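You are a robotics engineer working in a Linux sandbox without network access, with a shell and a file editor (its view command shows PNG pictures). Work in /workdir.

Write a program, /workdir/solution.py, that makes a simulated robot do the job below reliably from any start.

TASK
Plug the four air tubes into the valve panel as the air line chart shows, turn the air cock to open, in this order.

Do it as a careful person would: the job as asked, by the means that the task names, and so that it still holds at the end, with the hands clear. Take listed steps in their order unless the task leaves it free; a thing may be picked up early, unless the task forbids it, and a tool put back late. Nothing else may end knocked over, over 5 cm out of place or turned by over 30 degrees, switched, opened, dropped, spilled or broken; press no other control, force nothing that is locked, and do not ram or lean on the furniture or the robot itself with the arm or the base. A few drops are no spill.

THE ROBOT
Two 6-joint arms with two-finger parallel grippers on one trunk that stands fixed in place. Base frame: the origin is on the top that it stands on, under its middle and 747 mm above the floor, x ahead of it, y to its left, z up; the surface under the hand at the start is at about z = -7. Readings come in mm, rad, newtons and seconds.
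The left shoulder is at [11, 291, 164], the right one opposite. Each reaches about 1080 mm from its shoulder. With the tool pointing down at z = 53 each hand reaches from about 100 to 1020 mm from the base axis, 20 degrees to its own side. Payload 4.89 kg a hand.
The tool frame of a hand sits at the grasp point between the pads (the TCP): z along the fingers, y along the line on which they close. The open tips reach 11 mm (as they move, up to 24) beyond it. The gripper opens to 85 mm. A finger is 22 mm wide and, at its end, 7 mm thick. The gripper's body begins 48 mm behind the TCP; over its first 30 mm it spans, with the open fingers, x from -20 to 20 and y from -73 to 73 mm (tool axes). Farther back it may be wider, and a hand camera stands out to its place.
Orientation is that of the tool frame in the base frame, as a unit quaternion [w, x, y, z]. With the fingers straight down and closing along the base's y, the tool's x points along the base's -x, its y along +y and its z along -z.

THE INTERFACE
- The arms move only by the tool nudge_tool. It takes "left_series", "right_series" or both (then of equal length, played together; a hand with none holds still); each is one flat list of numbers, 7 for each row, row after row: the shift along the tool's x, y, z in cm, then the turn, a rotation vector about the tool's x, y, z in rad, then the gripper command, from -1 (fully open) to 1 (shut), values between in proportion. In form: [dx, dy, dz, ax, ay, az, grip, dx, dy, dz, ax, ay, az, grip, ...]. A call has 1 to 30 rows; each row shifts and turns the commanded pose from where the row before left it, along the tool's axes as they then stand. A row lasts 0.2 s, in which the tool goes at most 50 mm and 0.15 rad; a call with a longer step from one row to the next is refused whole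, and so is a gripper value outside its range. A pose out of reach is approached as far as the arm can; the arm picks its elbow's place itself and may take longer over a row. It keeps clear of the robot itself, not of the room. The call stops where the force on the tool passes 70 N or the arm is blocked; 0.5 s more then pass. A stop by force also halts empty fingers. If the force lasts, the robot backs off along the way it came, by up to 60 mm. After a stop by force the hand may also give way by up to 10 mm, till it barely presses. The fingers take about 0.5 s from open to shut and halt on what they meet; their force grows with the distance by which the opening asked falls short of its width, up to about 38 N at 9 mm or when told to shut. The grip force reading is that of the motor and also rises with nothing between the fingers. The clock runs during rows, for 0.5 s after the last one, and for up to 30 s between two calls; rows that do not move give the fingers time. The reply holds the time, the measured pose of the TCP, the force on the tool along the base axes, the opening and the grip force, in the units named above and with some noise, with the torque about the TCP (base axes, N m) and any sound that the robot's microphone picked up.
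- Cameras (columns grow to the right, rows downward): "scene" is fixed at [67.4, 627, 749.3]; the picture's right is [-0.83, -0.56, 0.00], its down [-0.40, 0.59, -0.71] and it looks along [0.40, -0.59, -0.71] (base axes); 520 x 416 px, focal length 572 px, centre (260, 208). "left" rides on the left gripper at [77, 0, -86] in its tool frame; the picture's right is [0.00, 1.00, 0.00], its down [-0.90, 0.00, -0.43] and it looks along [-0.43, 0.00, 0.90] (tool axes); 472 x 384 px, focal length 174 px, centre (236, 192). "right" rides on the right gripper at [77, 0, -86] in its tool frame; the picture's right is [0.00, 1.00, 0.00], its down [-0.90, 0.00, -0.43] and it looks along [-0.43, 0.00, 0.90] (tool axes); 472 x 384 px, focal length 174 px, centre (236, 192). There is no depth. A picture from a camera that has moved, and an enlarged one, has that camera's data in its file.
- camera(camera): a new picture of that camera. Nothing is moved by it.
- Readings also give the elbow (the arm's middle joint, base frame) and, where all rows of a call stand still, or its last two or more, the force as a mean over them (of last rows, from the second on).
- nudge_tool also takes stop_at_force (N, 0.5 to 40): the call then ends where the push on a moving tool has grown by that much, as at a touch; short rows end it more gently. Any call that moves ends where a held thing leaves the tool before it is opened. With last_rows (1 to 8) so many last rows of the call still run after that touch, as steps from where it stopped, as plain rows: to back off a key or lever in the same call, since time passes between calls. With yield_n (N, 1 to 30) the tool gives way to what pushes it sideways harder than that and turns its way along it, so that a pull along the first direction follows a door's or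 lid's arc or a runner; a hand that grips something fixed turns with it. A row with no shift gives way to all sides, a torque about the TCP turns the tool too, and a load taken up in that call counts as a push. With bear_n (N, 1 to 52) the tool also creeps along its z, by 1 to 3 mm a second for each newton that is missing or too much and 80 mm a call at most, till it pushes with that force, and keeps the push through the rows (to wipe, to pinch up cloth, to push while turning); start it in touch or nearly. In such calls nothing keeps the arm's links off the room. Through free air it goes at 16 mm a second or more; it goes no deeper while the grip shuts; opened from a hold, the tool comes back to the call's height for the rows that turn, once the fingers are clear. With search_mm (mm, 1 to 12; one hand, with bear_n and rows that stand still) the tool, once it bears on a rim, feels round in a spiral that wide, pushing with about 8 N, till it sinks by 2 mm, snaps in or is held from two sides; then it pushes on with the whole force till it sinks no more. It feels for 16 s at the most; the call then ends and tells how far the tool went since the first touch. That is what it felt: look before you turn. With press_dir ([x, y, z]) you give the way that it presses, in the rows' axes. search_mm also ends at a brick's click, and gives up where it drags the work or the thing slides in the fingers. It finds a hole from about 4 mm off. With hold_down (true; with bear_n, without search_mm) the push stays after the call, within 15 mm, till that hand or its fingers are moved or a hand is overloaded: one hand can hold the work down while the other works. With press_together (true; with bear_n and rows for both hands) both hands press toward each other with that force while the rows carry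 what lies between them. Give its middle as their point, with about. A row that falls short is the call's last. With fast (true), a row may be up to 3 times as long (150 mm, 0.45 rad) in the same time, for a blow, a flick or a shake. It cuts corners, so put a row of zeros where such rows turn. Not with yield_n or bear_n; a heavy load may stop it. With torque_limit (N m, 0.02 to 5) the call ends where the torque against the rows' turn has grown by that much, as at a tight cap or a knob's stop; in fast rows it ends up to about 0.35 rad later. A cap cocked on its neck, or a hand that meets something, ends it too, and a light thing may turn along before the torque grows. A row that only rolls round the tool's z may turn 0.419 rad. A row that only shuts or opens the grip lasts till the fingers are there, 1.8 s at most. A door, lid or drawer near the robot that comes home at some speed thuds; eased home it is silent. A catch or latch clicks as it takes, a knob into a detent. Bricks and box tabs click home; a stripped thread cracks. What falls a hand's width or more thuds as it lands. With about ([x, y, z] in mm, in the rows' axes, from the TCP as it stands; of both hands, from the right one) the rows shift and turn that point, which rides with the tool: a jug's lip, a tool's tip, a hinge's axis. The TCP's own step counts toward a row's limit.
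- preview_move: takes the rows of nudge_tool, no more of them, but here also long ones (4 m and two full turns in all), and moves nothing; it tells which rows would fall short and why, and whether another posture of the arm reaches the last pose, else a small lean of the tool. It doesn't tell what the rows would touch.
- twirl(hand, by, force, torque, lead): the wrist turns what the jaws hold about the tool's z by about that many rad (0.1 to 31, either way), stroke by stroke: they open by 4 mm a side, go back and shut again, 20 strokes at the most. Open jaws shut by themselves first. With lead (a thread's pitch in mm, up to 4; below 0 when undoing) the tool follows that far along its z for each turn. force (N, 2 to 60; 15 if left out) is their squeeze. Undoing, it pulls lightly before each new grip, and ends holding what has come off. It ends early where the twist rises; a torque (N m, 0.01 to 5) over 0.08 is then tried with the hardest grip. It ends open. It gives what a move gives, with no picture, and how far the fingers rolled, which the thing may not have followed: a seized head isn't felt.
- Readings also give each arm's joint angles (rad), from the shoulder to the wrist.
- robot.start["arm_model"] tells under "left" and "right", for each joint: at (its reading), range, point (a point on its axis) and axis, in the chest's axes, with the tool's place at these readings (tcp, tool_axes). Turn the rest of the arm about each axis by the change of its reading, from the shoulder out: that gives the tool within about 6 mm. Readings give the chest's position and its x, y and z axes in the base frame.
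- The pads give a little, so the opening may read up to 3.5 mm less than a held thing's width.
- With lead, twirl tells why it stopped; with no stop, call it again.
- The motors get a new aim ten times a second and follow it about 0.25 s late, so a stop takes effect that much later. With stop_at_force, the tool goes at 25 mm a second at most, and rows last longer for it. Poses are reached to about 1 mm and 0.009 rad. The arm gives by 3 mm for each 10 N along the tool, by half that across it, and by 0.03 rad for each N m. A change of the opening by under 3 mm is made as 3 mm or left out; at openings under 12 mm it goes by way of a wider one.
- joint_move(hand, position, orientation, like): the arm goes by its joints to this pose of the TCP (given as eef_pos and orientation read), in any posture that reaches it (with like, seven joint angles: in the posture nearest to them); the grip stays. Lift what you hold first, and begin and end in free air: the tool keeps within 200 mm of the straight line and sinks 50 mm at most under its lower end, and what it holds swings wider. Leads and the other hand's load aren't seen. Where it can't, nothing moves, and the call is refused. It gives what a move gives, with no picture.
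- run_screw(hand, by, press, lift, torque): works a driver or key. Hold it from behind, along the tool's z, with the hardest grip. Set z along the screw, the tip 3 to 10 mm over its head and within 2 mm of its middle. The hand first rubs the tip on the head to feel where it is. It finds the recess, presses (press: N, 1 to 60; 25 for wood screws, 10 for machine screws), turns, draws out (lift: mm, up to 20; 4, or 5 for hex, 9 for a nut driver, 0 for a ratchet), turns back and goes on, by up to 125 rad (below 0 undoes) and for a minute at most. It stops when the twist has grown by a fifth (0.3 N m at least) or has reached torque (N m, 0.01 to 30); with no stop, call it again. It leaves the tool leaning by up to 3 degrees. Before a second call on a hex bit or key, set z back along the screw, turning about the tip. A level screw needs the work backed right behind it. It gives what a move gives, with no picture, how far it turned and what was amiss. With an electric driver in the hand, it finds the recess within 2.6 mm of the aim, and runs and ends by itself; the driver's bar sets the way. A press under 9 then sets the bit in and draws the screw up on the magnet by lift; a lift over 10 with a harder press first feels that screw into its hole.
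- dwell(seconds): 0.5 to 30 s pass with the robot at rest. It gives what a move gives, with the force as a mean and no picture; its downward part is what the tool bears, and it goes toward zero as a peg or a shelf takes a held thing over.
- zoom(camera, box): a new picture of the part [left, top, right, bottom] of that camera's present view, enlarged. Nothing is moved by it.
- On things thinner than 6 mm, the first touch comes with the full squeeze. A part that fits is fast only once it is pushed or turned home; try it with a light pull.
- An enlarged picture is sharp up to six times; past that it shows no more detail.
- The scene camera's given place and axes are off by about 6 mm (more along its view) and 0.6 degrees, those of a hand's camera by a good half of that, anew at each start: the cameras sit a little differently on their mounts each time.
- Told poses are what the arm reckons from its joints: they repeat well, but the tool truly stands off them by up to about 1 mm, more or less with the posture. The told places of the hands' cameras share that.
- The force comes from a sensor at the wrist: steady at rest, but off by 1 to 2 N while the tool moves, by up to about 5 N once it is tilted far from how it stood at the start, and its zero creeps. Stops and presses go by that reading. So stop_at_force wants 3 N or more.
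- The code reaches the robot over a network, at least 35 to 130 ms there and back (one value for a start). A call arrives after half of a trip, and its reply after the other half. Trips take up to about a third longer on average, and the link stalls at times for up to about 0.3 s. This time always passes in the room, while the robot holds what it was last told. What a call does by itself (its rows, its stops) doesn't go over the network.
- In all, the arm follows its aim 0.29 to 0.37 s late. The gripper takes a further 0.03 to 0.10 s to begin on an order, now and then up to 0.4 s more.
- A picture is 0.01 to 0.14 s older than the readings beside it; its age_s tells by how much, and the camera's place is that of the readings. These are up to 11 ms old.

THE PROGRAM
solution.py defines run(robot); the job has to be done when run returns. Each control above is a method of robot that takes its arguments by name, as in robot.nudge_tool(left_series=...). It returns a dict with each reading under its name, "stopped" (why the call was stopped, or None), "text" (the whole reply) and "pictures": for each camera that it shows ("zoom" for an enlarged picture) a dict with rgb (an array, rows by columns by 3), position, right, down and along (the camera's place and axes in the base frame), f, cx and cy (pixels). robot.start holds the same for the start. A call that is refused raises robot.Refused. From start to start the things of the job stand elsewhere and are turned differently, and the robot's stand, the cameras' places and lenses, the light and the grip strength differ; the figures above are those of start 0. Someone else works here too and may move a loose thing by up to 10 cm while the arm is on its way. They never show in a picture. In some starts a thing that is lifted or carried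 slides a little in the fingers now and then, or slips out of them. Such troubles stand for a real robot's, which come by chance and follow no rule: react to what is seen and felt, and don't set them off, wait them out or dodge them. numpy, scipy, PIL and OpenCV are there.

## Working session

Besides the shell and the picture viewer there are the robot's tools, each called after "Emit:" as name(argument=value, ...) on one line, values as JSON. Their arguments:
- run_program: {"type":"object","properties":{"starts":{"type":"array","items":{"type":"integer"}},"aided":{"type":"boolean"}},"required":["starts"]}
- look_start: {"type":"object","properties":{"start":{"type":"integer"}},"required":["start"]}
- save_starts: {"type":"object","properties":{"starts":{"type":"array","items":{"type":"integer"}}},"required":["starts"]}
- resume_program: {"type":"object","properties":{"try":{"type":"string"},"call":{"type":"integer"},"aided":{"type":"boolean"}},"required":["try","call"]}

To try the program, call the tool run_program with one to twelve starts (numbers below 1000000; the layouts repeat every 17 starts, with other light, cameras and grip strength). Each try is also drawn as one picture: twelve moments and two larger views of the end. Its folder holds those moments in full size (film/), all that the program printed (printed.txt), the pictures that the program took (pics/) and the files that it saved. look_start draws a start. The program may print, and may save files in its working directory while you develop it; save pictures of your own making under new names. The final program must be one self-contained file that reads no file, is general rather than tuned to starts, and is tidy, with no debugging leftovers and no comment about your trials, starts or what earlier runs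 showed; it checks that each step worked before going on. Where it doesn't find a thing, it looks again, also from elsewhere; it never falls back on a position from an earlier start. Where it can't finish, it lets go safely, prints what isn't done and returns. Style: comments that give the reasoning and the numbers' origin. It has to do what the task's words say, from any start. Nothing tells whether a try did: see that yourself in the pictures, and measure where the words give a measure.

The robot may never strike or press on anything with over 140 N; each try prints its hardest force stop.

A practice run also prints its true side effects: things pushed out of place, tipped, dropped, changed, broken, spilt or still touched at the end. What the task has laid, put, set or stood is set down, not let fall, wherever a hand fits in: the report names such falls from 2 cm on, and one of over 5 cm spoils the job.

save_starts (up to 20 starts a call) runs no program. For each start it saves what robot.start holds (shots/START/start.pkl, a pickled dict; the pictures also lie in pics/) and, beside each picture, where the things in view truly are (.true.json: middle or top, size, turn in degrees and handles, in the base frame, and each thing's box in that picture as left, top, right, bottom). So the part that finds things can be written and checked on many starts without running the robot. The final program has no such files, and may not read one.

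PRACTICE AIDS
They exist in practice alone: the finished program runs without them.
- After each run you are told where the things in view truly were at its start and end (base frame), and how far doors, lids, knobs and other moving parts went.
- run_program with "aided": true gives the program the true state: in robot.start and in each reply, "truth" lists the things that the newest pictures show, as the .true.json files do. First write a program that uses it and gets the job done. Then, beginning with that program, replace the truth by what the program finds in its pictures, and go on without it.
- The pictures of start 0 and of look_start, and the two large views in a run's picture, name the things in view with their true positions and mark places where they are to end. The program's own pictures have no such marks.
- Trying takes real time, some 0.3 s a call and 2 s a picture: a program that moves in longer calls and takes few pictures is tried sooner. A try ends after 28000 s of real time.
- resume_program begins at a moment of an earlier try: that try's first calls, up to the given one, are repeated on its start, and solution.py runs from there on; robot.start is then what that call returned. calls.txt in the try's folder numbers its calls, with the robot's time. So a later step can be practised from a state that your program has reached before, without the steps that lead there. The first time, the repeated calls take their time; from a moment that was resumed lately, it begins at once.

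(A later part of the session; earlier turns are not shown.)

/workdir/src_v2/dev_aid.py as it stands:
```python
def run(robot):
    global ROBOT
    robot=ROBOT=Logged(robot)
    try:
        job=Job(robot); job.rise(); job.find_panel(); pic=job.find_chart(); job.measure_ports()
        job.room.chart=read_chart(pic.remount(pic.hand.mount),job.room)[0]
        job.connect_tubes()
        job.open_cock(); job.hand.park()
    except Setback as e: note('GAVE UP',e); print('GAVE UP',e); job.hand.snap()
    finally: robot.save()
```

```bash
cd /workdir && sed -n 420,460p src/p9_job.py && cat src/p8_plan.py src/p5_plug.py
```

```text
        self.cock_open = True

    # ---- all of it

    def stand_clear(self):
        for hand in (self.hand, self.hand.other):
            hand.gap = FULL_GAP
            hand.park()

    def undone(self):
        empty = [port for port in Panel.PORTS if port not in self.room.seated]
        return [f"no tube is in port {', '.join(empty)}"] * bool(empty) + ["the air cock is not open"] * (not self.cock_open)


def run(robot):
    job = Job(robot)
    try:
        for step in (job.rise, job.find_panel, job.find_chart, job.measure_ports, job.find_chart):
            job.persist(step, 2)
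        job.connect_tubes()
        job.persist(job.open_cock, 4)   # only now that no port is open to the air
    except Setback as setback:
        print(f"Stopped: {setback}. Not done: {'; '.join(job.undone())}.")
    try:
        job.persist(job.stand_clear, 3)
    except Setback as setback:
        print(f"The hands have not gone back to rest: {setback}.")


# --------------------------------------------------------------------------- choosing the next move

# Bearings in the panel's frame, seen from a port:
SWINGS = np.arange(-65, 66, 10.0)   # of the leaning hand that pushes a plug in
LAYS = np.arange(-60, 61, 15.0)     # in which a tube is laid out before its first end goes in
LANDINGS = np.arange(-90, 91, 7.5)  # at which its free end then rests,
SPAN, DROOP = 288.0, 0.67           # this far from the port, and nose down with this slope

# A move takes a plug to a port, or else to a place where it lies better.  Merits are points, 0 at best.
Move = namedtuple("Move", "merit hand plug grip port swing lay place", defaults=[None] * 5)


def comfort(spare):
    """The merit of having this much room to spare."""
    return np.where(spare > 0, np.minimum(spare, 8) - 8, -np.inf)


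class Planner:
    """Weighs the ways of taking a plug to a port."""

    def __init__(self, room, hands, wiring):
        self.room, self.hands, self.wiring = room, hands, wiring
        self.sights = []    # the latest of the table
        self.misses = []    # moves that came to nothing
        self.known = {}     # what does not change from move to move

    def free_ports(self, colour):
        return [port for port in self.wiring[colour] if port not in self.room.seated]

    def anchor(self, colour):
        """The port that already holds one end of this tube, or None."""
        return next((port for port in self.wiring[colour] if port in self.room.seated), None)

    def seat(self, held, port, swing):
        """The pose that sets a held plug on the port's mouth, and the one from which it comes.
        The hand is on the chart's side, where no other tube stands in its way."""
        panel = self.room.panel
        seat = held.carried(panel.ports[port], panel.yaw + 180 + swing)
        return seat, shifted(seat, 30 * UP + 80 * level(panel.yaw + swing))

    def lay(self, held, port, swing, lay):
        """Two poses near the port, the plug tipped toward the lay.  In the first the tube hangs clear
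        of the table (it reaches 260 down and 170 aside); on the way down to the second its free end
        is laid out.  The hand is already turned to its swing, for turning it later would sweep the tube round."""
        panel = self.room.panel
        swing, lay = np.broadcast_arrays(swing, lay)
        R = turn(level(panel.yaw + lay + 90), 32) @ self.seat(held, port, swing)[0].R
        at = (panel.ports[port] + 110 * level(panel.yaw + lay)) * [1, 1, 0] - R @ held.tip
        return [Pose(at + (self.room.table + z) * UP, R) for z in (310, 110)]

    def landed(self, colour, port, landing):
        """The free end at rest.  The tube sags toward the panel, so the nose points more ahead."""
        panel = self.room.panel
        at = (panel.ports[port] + SPAN * level(panel.yaw + landing)) * [1, 1, 0]
        return Plug(colour, at + (self.room.table + 14) * UP, unit(level(panel.yaw + 0.7 * landing) - DROOP * UP))

    def at_port(self, hand, held, port):
        """The merit and the hand's yaw for each of SWINGS."""
        key = hand.name, port, round(held.nose[2], 2)
            seats, starts = self.seat(held, port, SWINGS)
            spare = np.min([hand.clearance(q, FREE_GAP, True)
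                            for q in (shifted(seats, -15 * UP), shifted(seats, 20 * UP), starts)], 0)
            # Best is a little away from the tube's other port; much of a swing meets the next plug.
            outward = 1 if port == self.wiring[held.colour][0] else -1
            merit = (comfort(spare) - 0.05 * np.abs(SWINGS - 20 * outward)
                     - (0.6 if port.isdigit() else 0.15) * np.maximum(np.abs(SWINGS) - 35, 0))
            self.known[key] = merit, hand.angles(seats)[0]

    def lay_merits(self, hand, held, port):
        """The merit of each of LAYS for each of SWINGS.  The hand has to lean well beside the tube."""
        key = "lay", hand.name, port, round(held.nose[2], 2)
            swing, lay = (a.ravel() for a in np.meshgrid(SWINGS, LAYS, indexing="ij"))
            poses = self.lay(held, port, swing, lay)
            spare = np.min([hand.clearance(q, PICK_GAP, True) for q in poses], 0)
            turns = hand.angles(poses[1])[0] - np.repeat(self.at_port(hand, held, port)[1], len(LAYS))
            aside = np.abs(swing - lay)
            merit = comfort(np.min([spare, 90 - np.abs(turns), aside - 35], 0)) - 0.05 * np.abs(aside - 70)
            self.known[key] = merit.reshape(len(SWINGS), len(LAYS))

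    def prospects(self, colour, port):
        """For each of LANDINGS from this port, the merit of finishing the tube from thereabouts."""
        if port not in self.known:
            other, = set(self.wiring[colour]) - {port}
            merits = []
            for landing in LANDINGS:
                plug = self.landed(colour, port, landing)
                room = min(self.room.chart.distance(plug.tip), self.room.panel.distance(plug.centre) - 15)
                merits.append(max(self.best_move(hand, plug, other, False).merit for hand in self.hands)
                              + min(0, room - 20))
            self.known[port] = ndimage.gaussian_filter1d(np.maximum(merits, -50), 2)
        return self.known[port] - 25 * np.array([litter(self.landed(colour, port, b), self.sights) for b in LANDINGS])

    @staticmethod
    def grip_merits(hand, plug, grips):
        out = plug.way_out(grips.R)
        spare = np.min([hand.clearance(shifted(grips, d * out), PICK_GAP, True) for d in (0, 30, 60)], 0)
        return comfort(spare) - np.sqrt(np.arange(len(spare)))

    def best_move(self, hand, plug, port, first_end):
        """The best way for this hand to take this plug to this port."""
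        grips, raised = plug.grips(self.room.floor(plug.centre))
        grip_merits = self.grip_merits(hand, plug, grips) + comfort(5 * (3.5 - raised))
        best = Move(-np.inf, hand, plug)
        ahead = self.prospects(plug.colour, port) if first_end else None
        for grip, merit, yaw in zip(map(Pose, *grips), grip_merits, hand.angles(grips)[0]):
            if merit <= best.merit:
                continue
            held = plug.in_tool(grip)
            swing_merits, yaws = self.at_port(hand, held, port)
            if first_end:
                merits = self.lay_merits(hand, held, port) + np.interp(LAYS, LANDINGS, ahead)
            else:
                # Turning the long way round would wind the tube about the fingers.
                turns = np.abs(yaws[:, None] - yaw)
                merits = comfort(175 - turns) - 0.3 * np.maximum(turns - 110, 0)
            merits = merit + swing_merits[:, None] + merits
            i, j = np.unravel_index(merits.argmax(), merits.shape)
            if merits[i, j] > best.merit:
                best = Move(merits[i, j], hand, plug, grip, port, SWINGS[i], LAYS[j] if first_end else None)
        return best

    def plug_ins(self, plug):
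        """The best move of each hand to each of this plug's free ports."""
        ports, crowded = self.free_ports(plug.colour), 40 * crowding(plug, self.sights)
        moves = [self.best_move(hand, plug, port, len(ports) == 2) for hand in self.hands for port in ports]
        return [move._replace(merit=move.merit - crowded) for move in moves]

    def best_shift(self, hand, plug, place):
        """The best way for this hand to move this plug to a place.  Any grip will do for that."""
        (p, R), _ = plug.grips(self.room.floor(plug.centre), (15, 0, 30, -15, 45, -30))
        grips = Pose(np.concatenate([p, p]), np.concatenate([R, R * [-1, -1, 1]]))
        goals = plug.moved(grips, place)
        merits = (self.grip_merits(hand, plug, grips)
                  + comfort(np.min([hand.clearance(shifted(goals, z * UP), PICK_GAP, True) for z in (5, 60)], 0))
                  + comfort(185 - np.abs(hand.angles(goals)[0] - hand.angles(grips)[0])))
        best = merits.argmax()
        return Move(merits[best], hand, plug, Pose(grips.p[best], grips.R[best]), place=place)

    def shifts(self, plug):
        """Moves that bring an awkward plug round its tube's port, or else aside."""
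        anchor = self.anchor(plug.colour)
        if anchor:
            places = zip((self.landed(plug.colour, anchor, b) for b in LANDINGS), self.prospects(plug.colour, anchor))
        else:
            foot, way = np.array([*plug.centre[:2], self.room.table + Plug.RADIUS]), bearing(plug.nose)
            places = [Plug(plug.colour, foot + 250 * (level(way + a) - level(way)), level(way + a))
                      for a in (-50, -30, -15, 15, 30, 50)]
            places = [(place, max(move.merit for move in self.plug_ins(place))) for place in places]
        cost, moves = 22 + 15 * crowding(plug, self.sights), []
        for (place, merit), hand in itertools.product(places, self.hands):
            distance = np.linalg.norm(place.centre - plug.centre)
            if merit > -30 and distance > 50:
                move = self.best_shift(hand, plug, place)
                moves.append(move._replace(merit=move.merit + merit - cost - 0.02 * distance))
        return moves

    def again(self, move, plug):
        """The same move for the plug as it has been seen from close by."""
        if move.place:
            return self.best_shift(move.hand, plug, move.place)
        return self.best_move(move.hand, plug, move.port, move.lay is not None)

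    def doubt(self, move):
        """Points against a move that is like one that has failed."""
        return sum((35 if miss.hand is move.hand else 20) * (1 if bool(miss.port) == bool(move.port) else 0.3)
                   for miss in self.misses if np.linalg.norm(miss.plug.centre - move.plug.centre) < 12)

    def next_move(self, plugs, sights):
        """The best way to go on, or None."""
        self.sights = sights
        loose = {colour for colour in COLOURS if not self.anchor(colour)}
        # A tube is finished before the next is laid over it; one that lies on top would be carried along.
        order = {colour: -45 * len(loose & set().union(*(s.lying_across(colour) for s in sights)))
                 if colour in loose else 60 for colour in COLOURS}
        best = (-np.inf, None)
        for plug in plugs:
            moves = self.plug_ins(plug)
            if max(move.merit - self.doubt(move) for move in moves) < -22:
                moves += self.shifts(plug)
            for move in moves:
                merit = move.merit - self.doubt(move) + order[plug.colour]
                best = max(best, (merit, move), key=lambda option: option[0])
        return best[1]


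# --------------------------------------------------------------------------- plugs

PICK_GAP = 18.5     # 2.5 mm to spare on each side of a plug, and narrow between other tubes
FREE_GAP = 21.0     # enough to let go of a plug, and clear of the next port's
PAD_CORNER = np.array([-PAD_HALF_WIDTH, 0, tip_reach(13)])     # the lowest, as the hand leans to pick
SLANTS = (45, 37, 53, 30, 22)   # of the hand from the upright, over a plug that lies flat


def lowest_fingertip(pose):
    corners = list(itertools.product((-PAD_HALF_WIDTH, PAD_HALF_WIDTH),
                                     np.array([-1, 1]) * (PICK_GAP / 2 + PAD_THICKNESS), [PAD_CORNER[2]]))
    return pose.p[2] + np.min(corners @ pose.R[2])


class Plug(namedtuple("Plug", "colour centre nose")):
    """A plug: the middle of its coloured body, and the way its metal nipple points."""

    RADIUS, HALF, NIPPLE = 6.65, 11.2, 12.0
    # Points of its coloured outline, as (along the axis, aside, toward the rim's bulge): the body's
    # sides and front rim, then the collar behind it (radius 5, to -16) and the tube (radius 3).
    OUTLINE = np.array([(along, side * aside, out) for side in (-1, 1) for along, aside, out in (
        (-8, 6.65, 0), (-4, 6.65, 0), (0, 6.65, 0), (3, 6.65, 0), (6, 6.65, 0), (9, 6.65, 0),
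        (11.2, 5.2, 4.1), (11.2, 4.0, 5.3), (11.2, 2.5, 6.2), (11.2, 0.8, 6.6),
        (-10.5, 5.9, -3.1), (-14, 5, 0), (-15.9, 4.1, -2.9), (-20, 3, 0), (-24, 3, 0), (-28, 3, 0), (-32, 3, 0))])

    @property
    def tip(self):
        return self.centre + (self.HALF + self.NIPPLE) * self.nose

    @property
    def tilt(self):
        return np.degrees(np.arcsin(-self.nose[2]))

    def grips(self, floor, slants=SLANTS):
        """Tool poses that hold it, the best first, and how much too high the floor keeps each.
        A pad's corner reaches just past the plug's underside, and so far behind its middle
        that the fingers end 3 mm short of the port's collet."""
        poses, raised = [], []
        for spin, slant in itertools.product((0, 20, -20, 40, -40, 65, -65), slants):
            R = turn(self.nose, spin) @ attitude(bearing(self.nose) + 180, slant - self.tilt)
            back = np.interp(slant, (22, 30, 37, 45, 53), (12.4, 11, 8.6, 4.5, 1.5))
            p = self.centre - back * self.nose + 6.5 * np.cross(self.nose, R[:, 1]) - R @ PAD_CORNER
            sunk = max(floor + 0.7 - lowest_fingertip(Pose(p, R)), 0)
            # Only a plug that stands up off the floor can be taken from aside.
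            if spin == 0 or sunk < 1:
                poses.append(Pose(p + sunk * UP, R))
                raised.append(sunk)
        return stacked(poses), np.array(raised)

    def way_out(self, R):
        """The way by which fingers with these axes come and go: the steepest that passes
        the plug on both sides, unless that runs along the tube."""
        up = unit(UP - R[..., 2, 1, None] * R[..., 1])
        return np.where((up + R[..., 2]) @ self.nose[:, None] > 0, up, -R[..., 2])

    def in_tool(self, pose):
        return Plug(self.colour, (self.centre - pose.p) @ pose.R, self.nose @ pose.R)

    def in_room(self, pose):
        return Plug(self.colour, pose.p + pose.R @ self.centre, pose.R @ self.nose)

    def moved(self, grip, place):
        """The pose that takes the plug, held with this grip, to that place by a level turn."""
        about = turn(UP, bearing(place.nose) - bearing(self.nose))
        return Pose(place.centre + (grip.p - self.centre) @ about.T, about @ grip.R)

    def carried(self, tip, yaw, tilt=90.0):
        """For a plug given in the tool's frame: the pose that has its tip at this point, nose down by `tilt`."""
        R = attitude(yaw, np.degrees(np.arctan2(self.nose[2], self.nose[0])) - tilt)
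        return Pose(tip - R @ self.tip, R)
```

```bash
cd /workdir && cat src/dev_log.py src/dev_note.py src/dev_aid.py src/dev_resume.py ed.py rep.py off.py; ./build.sh src/dev_log.py src/dev_note.py src/dev_aid.py; ls runs | tail; df -h . | tail -1; du -sh runs
```

```text
# ---- development only: log every call and reply
import pickle as _pk, time as _time, traceback as _tb
class Logged:
    def __init__(s, robot):
        s._r = robot; s.start = robot.start; s.Refused = robot.Refused; s.log = [('start', {}, robot.start)]; s.t0 = _time.time(); s.truth = robot.start.get('truth')
    def __getattr__(s, name):
        f = getattr(s._r, name)
        def call(**k):
            r = f(**k); s.log.append((name, k, r))
            if r.get('truth') is not None: s.truth = r['truth']
            return r
        return call
    def save(s):
        for _,_,r in s.log:
            for p in r.get('pictures',{}).values():
                if p['rgb'].ndim==3: p['rgb']=cv2.imencode('.webp',p['rgb'],[cv2.IMWRITE_WEBP_QUALITY,101])[1].ravel()
        job=JOB[0]; room=job.room; P=room.panel; C=room.chart
        _pk.dump(dict(table=room.table,walls=room.walls,panel=P and P.__dict__,chart=C and C.__dict__,mounts=[h.mount for h in job.hands],rests=[tuple(h.rest) for h in job.hands],wiring=job.wiring),open('room.pkl','wb'))
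        _pk.dump(s.log, open('log.pkl', 'wb')); print('real time', round(_time.time() - s.t0), 'cpu', round(_time.process_time()))
JOB=[]; _init=Job.__init__
def _i(s,r): _init(s,r); JOB.append(s)
Job.__init__=_i


def note(*a): open('notes.txt','a').write(' '.join(map(str,(len(ROBOT.log)-1,*a)))+'\n')
def TRUTH(p,pose=None):
    T=ROBOT.truth or []; out=[]
    for t in T:
        if t['name']==p.colour+' air plug':
            c=np.array(t['centre']); tube=[u for u in T if u['name']==p.colour+' air tube']
            if not tube: continue
            n=unit(c-min((np.array(k) for k in tube[0]['corners']),key=lambda k:np.linalg.norm(k-c))); out.append((c-3.3*n,n,t['tilt']))
    if not out: return ''
    c,n,t=min(out,key=lambda q:np.linalg.norm(q[0]-p.centre)); d=c-p.centre
    if pose is not None:
        away=unit(pose.R[:,2]*[-1,-1,0]); return f'true-model away {d@away:.1f} side {d@pose.R[:,1]:.1f} up {d[2]:.1f} tilt {t} nose.away {np.degrees(n@away):.0f}'
    return f'err {np.linalg.norm(d):.1f} dz {d[2]:.1f} ang {np.degrees(np.arccos(n@p.nose)):.0f}'

def tplugs(colour):
    T=ROBOT.truth; out=[]
    for t in T:
        if t['name']==colour+' air plug':
            c=np.array(t['centre']); tube=[u for u in T if u['name']==colour+' air tube']
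            n=unit(c-min((np.array(k) for k in tube[0]['corners']),key=lambda k:np.linalg.norm(k-c))) if tube and 'corners' in tube[0] else UP
            out.append(Plug(colour,c-3.3*n,n))
    return out
def tchart(): return [(t['centre'],t['yaw'],t['tilt']) for t in ROBOT.truth if 'chart' in t['name']]
def HOVER(hand,held): note("hover", TRUTH(held.in_room(hand.pose), hand.pose))
LAST=[None]
def NEXT(job,m):
    a=job.planner.anchor(m.plug.colour); P=job.room.panel; extra=''
    if a:
        d=m.plug.centre-P.ports[a]; extra=f'landed r {np.hypot(*d[:2]):.0f} b {wrap(bearing(d)-P.yaw):.0f} (lay {LAST[0]}) nose {wrap(bearing(m.plug.nose)-P.yaw):.0f} tilt {m.plug.tilt:.0f} z {m.plug.centre[2]-job.room.table:.0f}'
    LAST[0]=m.lay
    note("next", m.plug.colour, round(m.merit), m.hand.name, m.port or '~', 'swing', m.swing, 'lay', m.lay, 'slant', round(np.degrees(np.arcsin(m.plug.nose@m.grip.R[:,2]))), extra)
_run=run
def run(robot):
    global ROBOT
    robot=ROBOT=Logged(robot)
    try: _run(robot)
    finally: robot.save()


ARM_MODEL={'left': {'at': [-0.21904, 0.09268, 0.0, 1.40516, 1.49592, 1.5708, -0.21782], 'range': [[-2.96706, 2.96706], [-1.65806, 1.95477], [0.0, 0.0], [0.03491, 2.86234], [-1.15192, 4.76475], [-2.96706, 2.96706], [-3.05433, 3.05433]], 'point': [[60.0, 420.0, 0.0], [90.0, 285.3, 0.0], [90.0, 285.3, 0.0], [99.9, 421.7, 423.2], [481.5, 506.7, 451.8], [509.1, 382.7, 451.8], [606.5, 404.4, 351.6]], 'axis': [[0.0, 0.0, -1.0], [-0.2173, 0.9761, 0.0], [0.0, 0.0, 0.0], [-0.2173, 0.9761, 0.0], [0.2173, -0.9761, 0.0], [0.9761, 0.2173, -0.0018], [0.0018, 0.0003, 1.0]], 'slides': [False, False, False, False, False, False, False], 'tcp': [606.3, 404.4, 209.6], 'tool_axes': [[-1.0, -0.0012, 0.0018], [-0.0012, 1.0, -0.0003], [-0.0018, -0.0003, -1.0]]}, 'right': {'at':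 [0.20298, 0.0391, 0.0, 1.63904, 1.67901, 1.57027, 0.20246], 'range': [[-2.96706, 2.96706], [-1.65806, 1.95477], [0.0, 0.0], [0.03491, 2.86234], [-1.15192, 4.76475], [-2.96706, 2.96706], [-3.05433, 3.05433]], 'point': [[60.0, -420.0, 0.0], [32.2, -284.8, 0.0], [32.2, -284.8, 0.0], [74.8, -409.8, 424.7], [456.6, -331.2, 382.7], [430.9, -206.8, 382.7], [529.0, -186.6, 282.8]], 'axis': [[0.0, 0.0, 1.0], [-0.2017, 0.9795, 0.0], [0.0, 0.0, 0.0], [-0.2017, 0.9795, 0.0], [0.2017, -0.9795, 0.0], [-0.9795, -0.2017, -0.0009], [0.0008, 0.0007, -1.0]], 'slides': [False, False, False, False, False, False, False], 'tcp': [529.1, -186.5, 140.8], 'tool_axes': [[-1.0, -0.0005, -0.0008], [-0.0005, 1.0, 0.0007], [0.0008, 0.0007, -1.0]]}}
def resumed(robot):
    global ROBOT
    robot.start.setdefault('arm_model',ARM_MODEL)
    robot.start['pictures']={n:robot.camera(camera=n)['pictures'][n] for n in('left','right')}
    robot.start.update({k:v for k,v in robot.dwell(seconds=0.5).items() if k!='pictures'})
    ROBOT=Logged(robot); job=Job(ROBOT)
    for h in job.hands: h.gap=0 if h.read('grip_force')>10 else h.opening
    return job
def sub(f,a,b):
    import glob
    f,=glob.glob(f'/workdir/src/{f}*')
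    s=open(f).read(); assert s.count(a)==1,(f,s.count(a),a); open(f,'w').write(s.replace(a,b))
def cut(f,a,b,new):
    "replace from marker a up to (not including) marker b (None: the end)"
    import glob
    f,=glob.glob(f'/workdir/src/{f}*')
    s=open(f).read(); assert s.count(a)==1,(f,s.count(a),a); i=s.index(a); j=len(s) if b is None else s.index(b,i+1); open(f,'w').write(s[:i]+new+s[j:])
import sys,glob,re
# rep.py prefix [full]
for d in sorted(glob.glob(f'runs/{sys.argv[1]}*'),key=lambda d:int(d.split('start')[-1])):
    try: L=open(d+'/notes.txt').read().split('\n')
    except: print(d,'no notes'); continue
    print('==',d,' '.join(''.join([w[2][0],w[4][0].upper(),w[5]])+f'({w[3]})' for w in map(str.split,L) if len(w)>5 and w[1]=='next'))
    for i,l in enumerate(L):
        w=l.split()
        if len(w)<2: continue
        odd=(w[1] in('SETBACK','GAVE','angle','NOTE') or (w[1]=='push' and (w[3]!='snap' or w[2]!='32')) or (w[1]=='descent' and w[2]=='True' and float(w[4])>1)
             or (w[1]=='close' and (float(w[2])<.85 or ('err' in w and float(w[w.index('err')+1])>2.5)))
             or (w[1]=='hover' and len(w)>9 and (max(abs(float(w[k])) for k in(4,6,8))>2.2 or int(w[10])>5)))
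        if odd or len(sys.argv)>2: print('   ',l[:170])
import glob,pickle,sys,json
for f in sorted(glob.glob('src/p[0-9]_*.py')): exec(compile(open(f).read(),f,'exec'))
class FH:
    def __init__(s,gap=85,mount=None): s.gap=gap; s.mount=np.zeros(6) if mount is None else np.array(mount)
def load(d):
    log=pickle.load(open(d+'/log.pkl','rb')); pics=[]; gap={'left':85,'right':85}
    for i,(n,k,r) in enumerate(log):
        for p in r.get('pictures',{}).values():
            if p['rgb'].ndim==1: p['rgb']=cv2.imdecode(p['rgb'],1)
        for h in gap:
            if h+'_opening' in r: gap[h]=r[h+'_opening']
        if n in('camera','zoom') and k['camera']!='scene':
            p=Picture(list(r['pictures'].values())[0],FH(gap[k['camera']])); p.name=k['camera']; p.truth=r.get('truth'); p.call=i; pics.append(p)
    return log,pics
def truth0(s):
    T={}
    for f in glob.glob(f'shots/{s%17}/pics/*.true.json'):
        for t in json.load(open(f))['things']: T[(t['name'],tuple(t['centre']))]=t
    return list(T.values())

def setup(d):
    """job (room as at the end) and calibrated pictures of a logged run"""
    import os
    d=d if '/' in d else 'runs/'+d
    log,pics=load(d)
    class RB: start=log[0][2]
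    job=Job(RB); room=job.room
    for p in pics: p.hand=job.hands[p.name=='right']
    if os.path.exists(d+'/room.pkl'):
        r=pickle.load(open(d+'/room.pkl','rb')); room.table=r['table']; room.walls=r['walls']; job.wiring=r['wiring']
        room.panel=Panel([0,0,0],0); room.panel.__dict__.update(r['panel']); room.chart=Chart([0,0,0],0,1); room.chart.__dict__.update(r['chart'])
        for h,m,q in zip(job.hands,r['mounts'],r['rests']): h.mount=m; h.rest=h.station=Pose(*q)
    else:
        room.walls=find_walls(pics[0],room.table) or find_walls(pics[1],room.table); k=[p.name for p in pics].index('left')
        for hand in job.hands:
            while hand.clearance(hand.rest) < 5 and abs(hand.rest.p[1]) > 200: hand.rest = hand.station = shifted(hand.rest, (0, -20 * hand.side, 0))
        room.panel=find_plate(pics[k],room.table); sight=[]
        for i,p in enumerate(pics[k+2:k+12]):
            p.remount(p.hand.mount); c=p.on_level(np.array(p.rgb.shape[1::-1])/2,room.panel.origin[2]); a=room.panel.local(c)[1]
            for n in ('AB' if a>90 else 'CD' if a<-90 else '1234'):
                px=find_ring(p,room.panel.ports[n],13,room.panel.scale)
                if px is not None: sight.append((p,n,px))
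            if sight: room.panel,miss=fit_panel(room.panel,sight,job.hands)
        room.table=room.panel.origin[2]-Panel.MOUTH_HEIGHT*room.panel.scale
        room.chart,job.wiring=read_chart(pics[k+1].remount(job.hands[0].mount),room); P=room.panel; C=room.chart
        pickle.dump(dict(table=room.table,walls=room.walls,panel=P and P.__dict__,chart=C and C.__dict__,mounts=[h.mount for h in job.hands],rests=[tuple(h.rest) for h in job.hands],wiring=job.wiring),open(d+'/room.pkl','wb'))
    for p in pics: p.remount(p.hand.mount)
    job.planner=Planner(room,job.hands,job.wiring)
    return log,pics,job
def at_call(job,log,n):
    for _,_,r in log[:n+1]: job.readings.update(r)
def true_plugs(T):
    out=[]
    for t in T or []:
        if t['name'].endswith('air plug'):
            col=t['name'].split()[0]; c=np.array(t['centre']); tube=[u for u in T if u['name']==col+' air tube']
            if not tube: continue
            back=min((np.array(k) for k in tube[0]['corners']),key=lambda k:np.linalg.norm(k-c))
            n=unit(c-back); out.append(Plug(col,c-3.3*n,n))
    return out
def err(p,T):
    c=[q for q in T if q.colour==p.colour]
    if not c: return 'none'
    q=min(c,key=lambda q:np.linalg.norm(q.centre-p.centre)); d=p.centre-q.centre; a=unit(np.cross(UP,q.nose))
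    return f'{d@q.nose:5.1f} {d@a:5.1f} {d[2]:5.1f} yaw {wrap(bearing(p.nose)-bearing(q.nose)):4.0f} tilt {p.tilt:4.0f}/{q.tilt:3.0f}'

def sim_job(s):
    """a Job with the room taken from the truth of a saved start"""
    st=pickle.load(open(f'shots/{s}/start.pkl','rb')); T=truth0(s)
    class RB: start=st
    job=Job(RB); room=job.room
    ch=[t for t in T if 'chart' in t['name']][0]; ck=[t for t in T if t['name']=='air cock'][0]
    room.walls=pickle.load(open('walls.pkl','rb'))[s%17]; yaw=bearing(room.walls[0][0]); room.table=ch['foot_top_z'][0]
    room.panel=Panel(np.array(ck['pivot'])-turn(UP,yaw)@Panel.COCK,yaw)
    cy=wrap(ch['yaw']+90); room.chart=Chart(np.array([*ch['centre'][:2],room.table])-level(cy)*ch['size'][1]/2,cy,ch['size'][0])
    job.wiring=dict(blue=('1','C'),yellow=('A','2'),red=('3','D'),green=('B','4'))
    return job,true_plugs(T)
def note(*a): pass
def TRUTH(*a): return ''
def explain(h,pose,gap=21,working=True):
    room,other=h.room,h.other; joints,at,P,r=h.balls(pose,gap); out={}
    if np.isnan(joints).any(): return 'unreach'
    margin=np.where(np.arange(len(r))<h.HAND,12.,3. if working else 20.)
    def put(k,d,first=0): d=(d-r)[first:]; out[f'{k}{d.argmin()+first}']=round(d.min())
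    put('fix',room.fixed_distance(P)-margin); put('chart',room.chart.distance(P)-margin-.6); put('low',np.where(r<15,999,room.low_distance(P)-margin))
    put('upper',segment_distance(P,at['shoulder'],at['upper_end'])-82,h.WRIST); put('shoul',segment_distance(P,at['shoulder'],h.base)-90,h.WRIST)
    put('fore',segment_distance(P,at['elbow'],at['fore_end'])-62,h.HAND)
    put('base',segment_distance(P,h.base*[1,1,0],h.base)-85,h.WRIST); put('obase',segment_distance(P,other.base*[1,1,0],other.base)-85,h.WRIST)
    if not working: put('arch',room.arch_distance(P).clip(-999,999))
    _,_,c,sz=other.balls(other.station,85); D=cdist(P,c)-sz; put(f'oth{np.unravel_index((D-r[:,None]).argmin(),D.shape)[1]}_',D.min(1)-28)
    rm=np.minimum(joints-h.limits[:,0],h.limits[:,1]-joints); out[f'j{rm.argmin()+1}']=round(3*(rm.min()-4))
    k=min(out,key=out.get); return f'{k}:{out[k]}'
018_start12
019_start12
020_start1
020_start11
020_start16
020_start6
021_start10
021_start13
021_start15
021_start7
/dev/vda        252G  1.9G   80G   3% /
418M	runs
```

Emit:
run_program(starts=[0,2,4,5,8,13], aided=true)

```text
start 0: the program ran to its end; ended at 547 s after 354 calls; force stops 0; side effects: none; picture: runs/022_start0/film.png
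truly, at the start (base frame, mm): blue air tube middle [402.0, 107.0, -2.0]; blue air plug middle [392.0, 307.0, -1.0], turned 7.0 degrees; blue air plug middle [370.0, -90.0, 0.0], turned -177.0 degrees; yellow air tube middle [404.0, -102.0, -3.0]; yellow air plug middle [399.0, 96.0, -1.0], turned -147.0 degrees; yellow air plug middle [457.0, -292.0, -1.0], turned 18.0 degrees; red air tube middle [457.0, 65.0, -3.0]; red air plug middle [491.0, 262.0, -1.0], turned 162.0 degrees; red air plug middle [458.0, -134.0, -1.0], turned -6.0 degrees; green air tube middle [492.0, -2.0, -3.0]; green air plug middle [490.0, 199.0, -1.0], turned 175.0 degrees; green air plug middle [498.0, -202.0, -1.0], turned -8.0 degrees; air cock middle [263.0, -228.0, 37.0], turned to 0.0 degrees (shut 0.0, open 90.0); air line chart middle [630.0, 104.0, 118.0], turned -95.0 degrees
truly, at the end (base frame, mm): blue air tube middle [239.0, 14.0, 76.0]; blue air plug middle [252.0, -67.0, 51.0], turned -160.0 degrees; blue air plug middle [235.0, 99.0, 52.0], turned 3.0 degrees; yellow air tube middle [228.0, 151.0, 150.0]; yellow air plug middle [237.0, 65.0, 51.0], turned 159.0 degrees; yellow air plug middle [243.0, 234.0, 51.0], turned -18.0 degrees; red air tube middle [226.0, -43.0, 134.0]; red air plug middle [238.0, 30.0, 52.0], turned -107.0 degrees; red air plug middle [254.0, -138.0, 51.0], turned 50.0 degrees; green air tube middle [208.0, 79.0, 141.0]; green air plug middle [245.0, 162.0, 51.0], turned -172.0 degrees; green air plug middle [239.0, -4.0, 51.0], turned -25.0 degrees; air cock middle [292.0, -256.0, 37.0], turned to 90.0 degrees (shut 0.0, open 90.0)
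truly, parts that move: air cock turns from 0 (shut) to 90 (open) degrees: 0 at the start, 0 to 90 on the way, 90 at the end
real time 670 cpu 62

start 2: the program ran to its end; ended at 557 s after 406 calls; force stops 0; side effects: none; picture: runs/022_start2/film.png
truly, at the start (base frame, mm): blue air tube middle [322.0, 74.0, 1.0]; blue air plug middle [323.0, 275.0, 3.0], turned -7.0 degrees; blue air plug middle [336.0, -127.0, 3.0], turned -174.0 degrees; yellow air tube middle [369.0, 98.0, 1.0]; yellow air plug middle [362.0, 299.0, 3.0], turned 2.0 degrees; yellow air plug middle [373.0, -104.0, 3.0], turned -180.0 degrees; red air tube middle [411.0, 122.0, 3.0]; red air plug middle [417.0, 321.0, 4.0], turned -10.0 degrees; red air plug middle [423.0, -79.0, 3.0], turned -175.0 degrees; green air tube middle [402.0, 30.0, 3.0]; green air plug middle [415.0, 217.0, 4.0], turned -61.0 degrees; green air plug middle [403.0, -167.0, 3.0], turned 8.0 degrees; air cock middle [256.0, -214.0, 41.0], turned to 0.0 degrees (shut 0.0, open 90.0); air line chart middle [603.0, 119.0, 133.0], turned -84.0 degrees
truly, at the end (base frame, mm): blue air tube middle [242.0, -181.0, 88.0]; blue air plug middle [326.0, -321.0, 6.0], turned -159.0 degrees; blue air plug middle [238.0, -54.0, 55.0], turned 2.0 degrees; yellow air tube middle [206.0, 163.0, 155.0]; yellow air plug middle [216.0, 245.0, 55.0], turned -116.0 degrees; yellow air plug middle [217.0, 76.0, 55.0], turned -20.0 degrees; red air tube middle [222.0, -58.0, 151.0]; red air plug middle [220.0, 42.0, 55.0], turned -124.0 degrees; red air plug middle [243.0, -125.0, 55.0], turned 17.0 degrees; green air tube middle [215.0, 101.0, 151.0]; green air plug middle [222.0, 174.0, 55.0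], turned 144.0 degrees; green air plug middle [222.0, 8.0, 55.0], turned -33.0 degrees; air cock middle [256.0, -214.0, 41.0], turned to 0.0 degrees (shut 0.0, open 90.0)
truly, parts that move: air cock turns from 0 (shut) to 90 (open) degrees: 0 at the start, 0 to 0 on the way, 0 at the end
Stopped: no loose plug was found where a hand can take it. Not done: no tube is in port 1; the air cock is not open.
real time 577 cpu 83

start 4: the program ran to its end; ended at 574 s after 340 calls; force stops 0; side effects: none; picture: runs/022_start4/film.png
truly, at the start (base frame, mm): blue air tube middle [408.0, 144.0, -3.0]; blue air plug middle [379.0, 343.0, 0.0], turned 9.0 degrees; blue air plug middle [409.0, -57.0, 0.0], turned 171.0 degrees; yellow air tube middle [416.0, 84.0, -1.0]; yellow air plug middle [356.0, 270.0, 0.0], turned 8.0 degrees; yellow air plug middle [409.0, -114.0, 0.0], turned 169.0 degrees; red air tube middle [450.0, 83.0, -3.0]; red air plug middle [400.0, 277.0, 0.0], turned -160.0 degrees; red air plug middle [478.0, -117.0, 0.0], turned 5.0 degrees; green air tube middle [508.0, 125.0, -3.0]; green air plug middle [456.0, 320.0, 0.0], turned -159.0 degrees; green air plug middle [533.0, -74.0, 0.0], turned 2.0 degrees; air cock middle [294.0, -175.0, 39.0], turned to 0.0 degrees (shut 0.0, open 90.0); air line chart middle [638.0, 224.0, 126.0], turned -81.0 degrees
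truly, at the end (base frame, mm): blue air tube middle [242.0, 66.0, 154.0]; blue air plug middle [230.0, 156.0, 53.0], turned -143.0 degrees; blue air plug middle [265.0, -11.0, 53.0], turned 25.0 degrees; yellow air tube middle [222.0, 209.0, 152.0]; yellow air plug middle [235.0, 121.0, 53.0], turned 160.0 degrees; yellow air plug middle [223.0, 295.0, 53.0], turned -41.0 degrees; red air tube middle [250.0, -7.0, 154.0]; red air plug middle [276.0, -84.0, 53.0], turned -156.0 degrees; red air plug middle [240.0, 86.0, 54.0], turned 41.0 degrees; green air tube middle [222.0, 142.0, 152.0]; green air plug middle [245.0, 51.0, 53.0], turned 145.0 degrees; green air plug middle [233.0, 222.0, 54.0], turned -17.0 degrees; air cock middle [328.0, -200.0, 39.0], turned to 90.0 degrees (shut 0.0, open 90.0)
truly, parts that move: air cock turns from 0 (shut) to 90 (open) degrees: 0 at the start, 0 to 90 on the way, 90 at the end
real time 679 cpu 104

start 5: the program ran to its end; ended at 491 s after 377 calls; force stops 0; side effects: none; picture: runs/022_start5/film.png
truly, at the start (base frame, mm): blue air tube middle [368.0, 35.0, 1.0]; blue air plug middle [387.0, 235.0, 4.0], turned -179.0 degrees; blue air plug middle [357.0, -165.0, 4.0], turned -4.0 degrees; yellow air tube middle [489.0, 62.0, 1.0]; yellow air plug middle [472.0, 263.0, 4.0], turned -173.0 degrees; yellow air plug middle [471.0, -134.0, 4.0], turned -23.0 degrees; red air tube middle [506.0, 114.0, 1.0]; red air plug middle [502.0, 316.0, 4.0], turned -180.0 degrees; red air plug middle [506.0, -88.0, 4.0], turned -11.0 degrees; green air tube middle [531.0, -59.0, 1.0]; green air plug middle [547.0, 142.0, 4.0], turned -179.0 degrees; green air plug middle [475.0, -251.0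, 4.0], turned -25.0 degrees; air cock middle [258.0, -229.0, 43.0], turned to 0.0 degrees (shut 0.0, open 90.0); air line chart middle [649.0, 63.0, 123.0], turned -94.0 degrees
truly, at the end (base frame, mm): blue air tube middle [245.0, 15.0, 155.0]; blue air plug middle [259.0, 108.0, 57.0], turned -168.0 degrees; blue air plug middle [261.0, -63.0, 57.0], turned 1.0 degrees; yellow air tube middle [156.0, 157.0, 81.0]; yellow air plug middle [94.0, 314.0, 6.0], turned -20.0 degrees; yellow air plug middle [257.0, 73.0, 57.0], turned -15.0 degrees; red air tube middle [248.0, -56.0, 157.0]; red air plug middle [257.0, -136.0, 57.0], turned -163.0 degrees; red air plug middle [255.0, 38.0, 57.0], turned 32.0 degrees; green air tube middle [248.0, 94.0, 155.0]; green air plug middle [275.0, 172.0, 57.0], turned 148.0 degrees; green air plug middle [253.0, 2.0, 57.0], turned -19.0 degrees; air cock middle [258.0, -229.0, 43.0], turned to 0.0 degrees (shut 0.0, open 90.0)
truly, parts that move: air cock turns from 0 (shut) to 90 (open) degrees: 0 at the start, 0 to 0 on the way, 0 at the end
Stopped: no loose plug was found where a hand can take it. Not done: no tube is in port A; the air cock is not open.
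real time 524 cpu 56

start 8: the program ran to its end; ended at 693 s after 527 calls; force stops 0; side effects: none; picture: runs/022_start8/film.png
truly, at the start (base frame, mm): blue air tube middle [436.0, 52.0, -2.0]; blue air plug middle [389.0, 248.0, 0.0], turned -139.0 degrees; blue air plug middle [461.0, -148.0, 0.0], turned 2.0 degrees; yellow air tube middle [403.0, 104.0, -3.0]; yellow air plug middle [419.0, 305.0, 0.0], turned 168.0 degrees; yellow air plug middle [387.0, -97.0, 0.0], turned 13.0 degrees; red air tube middle [495.0, 7.0, -1.0]; red air plug middle [442.0, 201.0, -1.0], turned -166.0 degrees; red air plug middle [554.0, -187.0, -1.0], turned 18.0 degrees; green air tube middle [486.0, -40.0, -1.0]; green air plug middle [497.0, 160.0, 0.0], turned -6.0 degrees; green air plug middle [472.0, -240.0, 0.0], turned -179.0 degrees; air cock middle [260.0, -203.0, 39.0], turned to 0.0 degrees (shut 0.0, open 90.0); air line chart middle [642.0, 115.0, 130.0], turned -93.0 degrees
truly, at the end (base frame, mm): blue air tube middle [243.0, -161.0, 80.0]; blue air plug middle [252.0, -37.0, 53.0], turned 176.0 degrees; blue air plug middle [323.0, -305.0, 2.0], turned 15.0 degrees; yellow air tube middle [242.0, 191.0, 153.0]; yellow air plug middle [240.0, 98.0, 53.0], turned 152.0 degrees; yellow air plug middle [250.0, 272.0, 53.0], turned -5.0 degrees; red air tube middle [234.0, -30.0, 152.0]; red air plug middle [253.0, -110.0, 53.0], turned -176.0 degrees; red air plug middle [240.0, 63.0, 53.0], turned 46.0 degrees; green air tube middle [235.0, 118.0, 152.0]; green air plug middle [251.0, 199.0, 53.0], turned -86.0 degrees; green air plug middle [240.0, 28.0, 53.0], turned -154.0 degrees; air cock middle [260.0, -203.0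, 39.0], turned to 0.0 degrees (shut 0.0, open 90.0)
truly, parts that move: air cock turns from 0 (shut) to 90 (open) degrees: 0 at the start, 0 to 0 on the way, 0 at the end
Stopped: no loose plug was found where a hand can take it. Not done: no tube is in port 1; the air cock is not open.
real time 670 cpu 85

start 13: the program ran to its end; ended at 516 s after 357 calls; force stops 0; side effects: none; picture: runs/022_start13/film.png
truly, at the start (base frame, mm): blue air tube middle [311.0, 215.0, 0.0]; blue air plug middle [230.0, 399.0, 0.0], turned -157.0 degrees; blue air plug middle [399.0, 34.0, 1.0], turned 25.0 degrees; yellow air tube middle [315.0, 109.0, -2.0]; yellow air plug middle [306.0, 309.0, 0.0], turned -4.0 degrees; yellow air plug middle [349.0, -89.0, 0.0], turned -163.0 degrees; red air tube middle [448.0, 32.0, -2.0]; red air plug middle [430.0, 232.0, 0.0], turned -174.0 degrees; red air plug middle [469.0, -168.0, 0.0], turned 7.0 degrees; green air tube middle [504.0, 128.0, -2.0]; green air plug middle [441.0, 318.0, 0.0], turned -153.0 degrees; green air plug middle [545.0, -67.0, 0.0], turned 4.0 degrees; air cock middle [269.0, -166.0, 38.0], turned to 0.0 degrees (shut 0.0, open 90.0); air line chart middle [630.0, 207.0, 118.0], turned -82.0 degrees
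truly, at the end (base frame, mm): blue air tube middle [203.0, 22.0, 101.0]; blue air plug middle [207.0, 151.0, 52.0], turned 141.0 degrees; blue air plug middle [138.0, -103.0, 6.0], turned 32.0 degrees; yellow air tube middle [200.0, 204.0, 152.0]; yellow air plug middle [200.0, 284.0, 51.0], turned 148.0 degrees; yellow air plug middle [212.0, 118.0, 51.0], turned -21.0 degrees; red air tube middle [228.0, 6.0, 151.0]; red air plug middle [217.0, 84.0, 52.0], turned 142.0 degrees; red air plug middle [251.0, -79.0, 51.0], turned -8.0 degrees; green air tube middle [195.0, 123.0, 148.0]; green air plug middle [209.0, 214.0, 52.0], turned -156.0 degrees; green air plug middle [221.0, 51.0, 51.0], turned 13.0 degrees; air cock middle [269.0, -166.0, 38.0], turned to 0.0 degrees (shut 0.0, open 90.0)
truly, parts that move: air cock turns from 0 (shut) to 90 (open) degrees: 0 at the start, 0 to 0 on the way, 0 at the end
Stopped: no loose plug was found where a hand can take it. Not done: no tube is in port C; the air cock is not open.
real time 536 cpu 52
```

```bash
cd /workdir && python rep.py 022 && grep landed runs/022_*/notes.txt | sed 's/runs.022_//; s/.notes.txt//' ; cat t_land.py
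```

```text
== runs/022_start0 gR4(-3) gLB(0) rLD(-4) rR3(0) bLC(-8) bL1(-26) yR2(-1) yLA(-2) bRC(0)
    136 hover true-model away -0.1 side -0.6 up -1.4 tilt 6 nose.away 7
    147 SETBACK the free end of the tube that is begun was not found
    250 descent True True 2.4
    267 hover true-model away -0.5 side 0.3 up -2.4 tilt 3 nose.away 4
    300 NOTE unseen 3
    303 NOTE unseen C
    352 angle 90.0
== runs/022_start2 bLC(-5) yR2(-4) bR1(-1) rL3(-7) rRD(0) gR4(-4) gLB(0) yLA(-8) bL1(-4) bR~(-24)
    93 SETBACK the free end of the tube that is begun was not found
    101 SETBACK the free end of the tube that is begun was not found
    109 SETBACK the free end of the tube that is begun was not found
    140 hover true-model away 1.1 side 0.6 up -0.2 tilt 6 nose.away 6
    159 descent True False 8.3
    163 descent True False 8.1
    167 descent True False 8.1
    170 SETBACK the fingers find no room beside the blue plug
    320 SETBACK no loose plug was found where a hand can take it
    328 SETBACK no loose plug was found where a hand can take it
    336 SETBACK no loose plug was found where a hand can take it
    350 SETBACK no room for the left hand at the blue plug
    360 SETBACK no loose plug was found where a hand can take it
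    368 SETBACK no loose plug was found where a hand can take it
    387 descent True False 7.9
    391 descent True False 7.6
    395 descent True False 7.8
    398 SETBACK the fingers find no room beside the blue plug
    404 SETBACK no loose plug was found where a hand can take it
== runs/022_start4 gR4(-2) gLB(-3) gRB(-2) rL3(-3) rRD(0) yR2(-3) yRA(-1) bL1(-2) bRC(0)
    79 hover true-model away -0.5 side 0.2 up -0.6 tilt 8 nose.away 6
    105 hover true-model away 1.6 side 0.1 up -6.5 tilt 6 nose.away 4
    106 push 32 None [5.0, 4.7, -12.6] 6.9 7.2 -2.4 : it sank and bears again, or is held from
    106 SETBACK the green plug did not click into port B
    173 hover true-model away 0.1 side -0.2 up -1.6 tilt 6 nose.away 6
    338 angle 90.25
== runs/022_start5 yR2(-1) gR4(-2) gLB(0) bL1(-3) bRC(0) rL3(-3) rRD(-1)
    89 SETBACK the free end of the tube that is begun was not found
    93 SETBACK the free end of the tube that is begun was not found
    101 SETBACK the free end of the tube that is begun was not found
    166 SETBACK the free end of the tube that is begun was not found
    174 SETBACK the free end of the tube that is begun was not found
    182 SETBACK the free end of the tube that is begun was not found
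    249 SETBACK the free end of the tube that is begun was not found
    253 SETBACK the free end of the tube that is begun was not found
    261 SETBACK the free end of the tube that is begun was not found
    331 SETBACK no loose plug was found where a hand can take it
    335 SETBACK no loose plug was found where a hand can take it
    343 SETBACK no loose plug was found where a hand can take it
    351 SETBACK no loose plug was found where a hand can take it
    355 SETBACK no loose plug was found where a hand can take it
    363 SETBACK no loose plug was found where a hand can take it
    371 SETBACK no loose plug was found where a hand can take it
    375 SETBACK no loose plug was found where a hand can take it
== runs/022_start8 bLC(-4) bL1(-21) bR1(0) rL3(-7) rRD(0) bR~(-26) gR4(-10) gLB(0) bL~(-27) yR2(-9) yLA(-5) bL1(-22) bR~(-29)
    66 close 1.0 [-1.6  1.1  2. ] 0.0 err 3.1 dz 2.1 ang 2
    81 hover true-model away 2.4 side -0.1 up -1.4 tilt 1 nose.away 0
    100 descent True False 6.4
    104 descent True False 6.5
    108 descent True False 6.4
    111 SETBACK the fingers find no room beside the blue plug
    122 SETBACK the free end of the tube that is begun was not found
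    140 descent True False 6.9
    144 descent True False 7.1
    148 descent True False 7.1
    151 SETBACK the fingers find no room beside the blue plug
    231 descent True False 6.9
    245 SETBACK the free end of the tube that is begun was not found
    249 SETBACK the free end of the tube that is begun was not found
    257 SETBACK the free end of the tube that is begun was not found
    323 SETBACK the free end of the tube that is begun was not found
    331 SETBACK the free end of the tube that is begun was not found
    348 descent True False 8.1
    352 descent True False 8.2
    356 descent True False 8.0
    359 SETBACK the fingers find no room beside the blue plug
    414 close 0.96 [-2.4 -0.1  4. ] 0.0 err 2.9 dz 2.2 ang 3
    421 hover true-model away 2.6 side -0.0 up 0.0 tilt 1 nose.away 0
    440 descent True False 9.0
    444 descent True False 8.9
    448 descent True False 9.0
    451 SETBACK the fingers find no room beside the blue plug
    462 SETBACK no loose plug was found where a hand can take it
    480 descent True False 10.2
    484 descent True False 10.0
    488 descent True False 10.3
    491 SETBACK the fingers find no room beside the blue plug
    501 SETBACK no loose plug was found where a hand can take it
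    505 SETBACK no loose plug was found where a hand can take it
    513 SETBACK no loose plug was found where a hand can take it
    521 SETBACK no loose plug was found where a hand can take it
    525 SETBACK no loose plug was found where a hand can take it
== runs/022_start13 gLB(-1) gR4(-1) bRC(-1) bL1(0) yR2(-1) rRD(-1) rL3(0) yR2(-1) yRA(-1)
    79 hover true-model away -1.4 side -0.0 up -2.4 tilt 1 nose.away 0
    106 hover true-model away -1.1 side -0.2 up -2.5 tilt 1 nose.away -3
    137 hover true-model away -1.2 side -0.0 up -2.3 tilt 2 nose.away 0
    184 close 0.94 [ 2.4 -2.7 -3.3] 0.0 err 2.7 dz 2.5 ang 2
    184 SETBACK no room for the right hand at the yellow plug
    300 NOTE unseen C
    311 SETBACK no loose plug was found where a hand can take it
    315 SETBACK no loose plug was found where a hand can take it
    323 SETBACK no loose plug was found where a hand can take it
    331 SETBACK no loose plug was found where a hand can take it
    335 SETBACK no loose plug was found where a hand can take it
    343 SETBACK no loose plug was found where a hand can take it
    351 SETBACK no loose plug was found where a hand can take it
    355 SETBACK no loose plug was found where a hand can take it
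start0:89 next green 0 left B swing 15.0 lay None slant 45 landed r 297 b 81 (lay 45.0) nose 69 tilt 28 z 17
start0:155 next red 0 right 3 swing 15.0 lay None slant 45 landed r 320 b -64 (lay -45.0) nose -55 tilt 27 z 6
start0:214 next blue -26 left 1 swing -65.0 lay None slant 53 landed r 315 b -89 (lay -60.0) nose -98 tilt 28 z 4
start0:278 next yellow -2 left A swing 25.0 lay None slant 45 landed r 319 b 77 (lay 45.0) nose 74 tilt 33 z 14
start0:314 next blue 0 right C swing -25.0 lay None slant 45 landed r 292 b -64 (lay None) nose -86 tilt 7 z 9
start13:90 next green -1 right 4 swing -25.0 lay None slant 45 landed r 283 b -71 (lay -30.0) nose -55 tilt 29 z 13
start13:148 next blue 0 left 1 swing 15.0 lay None slant 45 landed r 283 b 49 (lay 30.0) nose 22 tilt 32 z 18
start13:220 next red 0 left 3 swing 15.0 lay None slant 45 landed r 299 b 69 (lay 45.0) nose 52 tilt 29 z 18
start13:279 next yellow -1 right A swing 5.0 lay None slant 45 landed r 294 b 60 (lay 45.0) nose 36 tilt 39 z 21
start2:151 next blue -1 right 1 swing 15.0 lay None slant 37 landed r 277 b -76 (lay 60.0) nose -56 tilt 28 z 13
start2:209 next red 0 right D swing -25.0 lay None slant 45 landed r 307 b -62 (lay -45.0) nose -49 tilt 33 z 15
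start2:266 next green 0 left B swing 15.0 lay None slant 45 landed r 282 b 72 (lay 45.0) nose 92 tilt 21 z 6
start2:293 next yellow -8 left A swing 45.0 lay None slant 37 landed r 300 b 92 (lay None) nose 70 tilt 31 z 10
start2:344 next blue -4 left 1 swing 15.0 lay None slant 30 landed r 274 b -76 (lay None) nose -30 tilt -2 z 21
start2:376 next blue -24 right ~ swing None lay None slant 15 landed r 278 b -76 (lay None) nose -59 tilt 30 z 14
start4:90 next green -3 left B swing 15.0 lay None slant 45 landed r 293 b 52 (lay 30.0) nose 28 tilt 31 z 13
start4:123 next green -2 right B swing 15.0 lay None slant 45 landed r 298 b 52 (lay None) nose 32 tilt 33 z 11
start4:184 next red 0 right D swing -25.0 lay None slant 45 landed r 303 b -66 (lay -45.0) nose -47 tilt 30 z 10
start4:243 next yellow -1 right A swing -5.0 lay None slant 45 landed r 284 b 61 (lay 30.0) nose 41 tilt 32 z 14
start4:301 next blue 0 right C swing -25.0 lay None slant 45 landed r 297 b -67 (lay -45.0) nose -48 tilt 29 z 10
start5:140 next green 0 left B swing 15.0 lay None slant 45 landed r 297 b 70 (lay 45.0) nose 51 tilt 31 z 10
start5:221 next blue 0 right C swing -25.0 lay None slant 45 landed r 269 b -70 (lay -45.0) nose -38 tilt 38 z 14
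start5:303 next red -1 right D swing -25.0 lay None slant 37 landed r 310 b -71 (lay -45.0) nose -57 tilt 27 z 9
start8:92 next blue -21 left 1 swing 15.0 lay None slant 45 landed r 274 b -76 (lay -60.0) nose -40 tilt 18 z 8
start8:130 next blue 0 right 1 swing 15.0 lay None slant 45 landed r 272 b -76 (lay None) nose -52 tilt 29 z 11
start8:196 next red 0 right D swing -25.0 lay None slant 45 landed r 306 b -65 (lay -45.0) nose -45 tilt 26 z 7
start8:223 next blue -26 right ~ swing None lay None slant 30 landed r 273 b -76 (lay None) nose -52 tilt 29 z 15
start8:296 next green 0 left B swing 15.0 lay None slant 45 landed r 305 b 73 (lay 45.0) nose 75 tilt 44 z 11
start8:339 next blue -27 left ~ swing None lay None slant 15 landed r 271 b -76 (lay None) nose -49 tilt 21 z 10
start8:406 next yellow -5 left A swing 45.0 lay None slant 45 landed r 307 b 73 (lay 60.0) nose 69 tilt 35 z 8
start8:432 next blue -22 left 1 swing 15.0 lay None slant 45 landed r 272 b -76 (lay None) nose -47 tilt 20 z 8
start8:470 next blue -29 right ~ swing None lay None slant 15 landed r 272 b -76 (lay None) nose -46 tilt 18 z 7
from off import *
for d in [d for a in sys.argv[1:] for d in sorted(glob.glob(f'runs/{a}*'))]:
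    log,pics,job=setup(d); P=job.room.panel; N=[l.split() for l in open(d+'/notes.txt')]
    for k,w in enumerate(N):
        if w[1:2]==['next'] and w[9]!='None':
            hv=[int(u[0]) for u in N[k:k+6] if u[1]=='hover']
            if not hv: continue
            out=[]; port=P.ports[w[5]]
            for i in list(range(hv[0]-5,hv[0]+6))+[hv[0]+10]:
                if log[i][0]=='preview_move': continue
                T=[t for t in log[i][2].get('truth',[]) if t['name']==w[2]+' air tube']
                if not T: out.append('-'); continue
                c=np.array(T[0]['corners']); e=c[np.linalg.norm(c-log[i][2][w[4]+'_eef_pos'],axis=1).argmax()] if i<hv[0]+4 else c[np.linalg.norm(c-port,axis=1).argmax()]
                out.append(f'{wrap(bearing(e-port)-P.yaw):4.0f}/{np.hypot(*(e-port)[:2]):3.0f}/{e[2]-job.room.table:3.0f}')
            print(d[-7:],w[2][0],w[4][0],w[5],f'{float(w[7]):4.0f}{float(w[9]):4.0f}:',*out)
```

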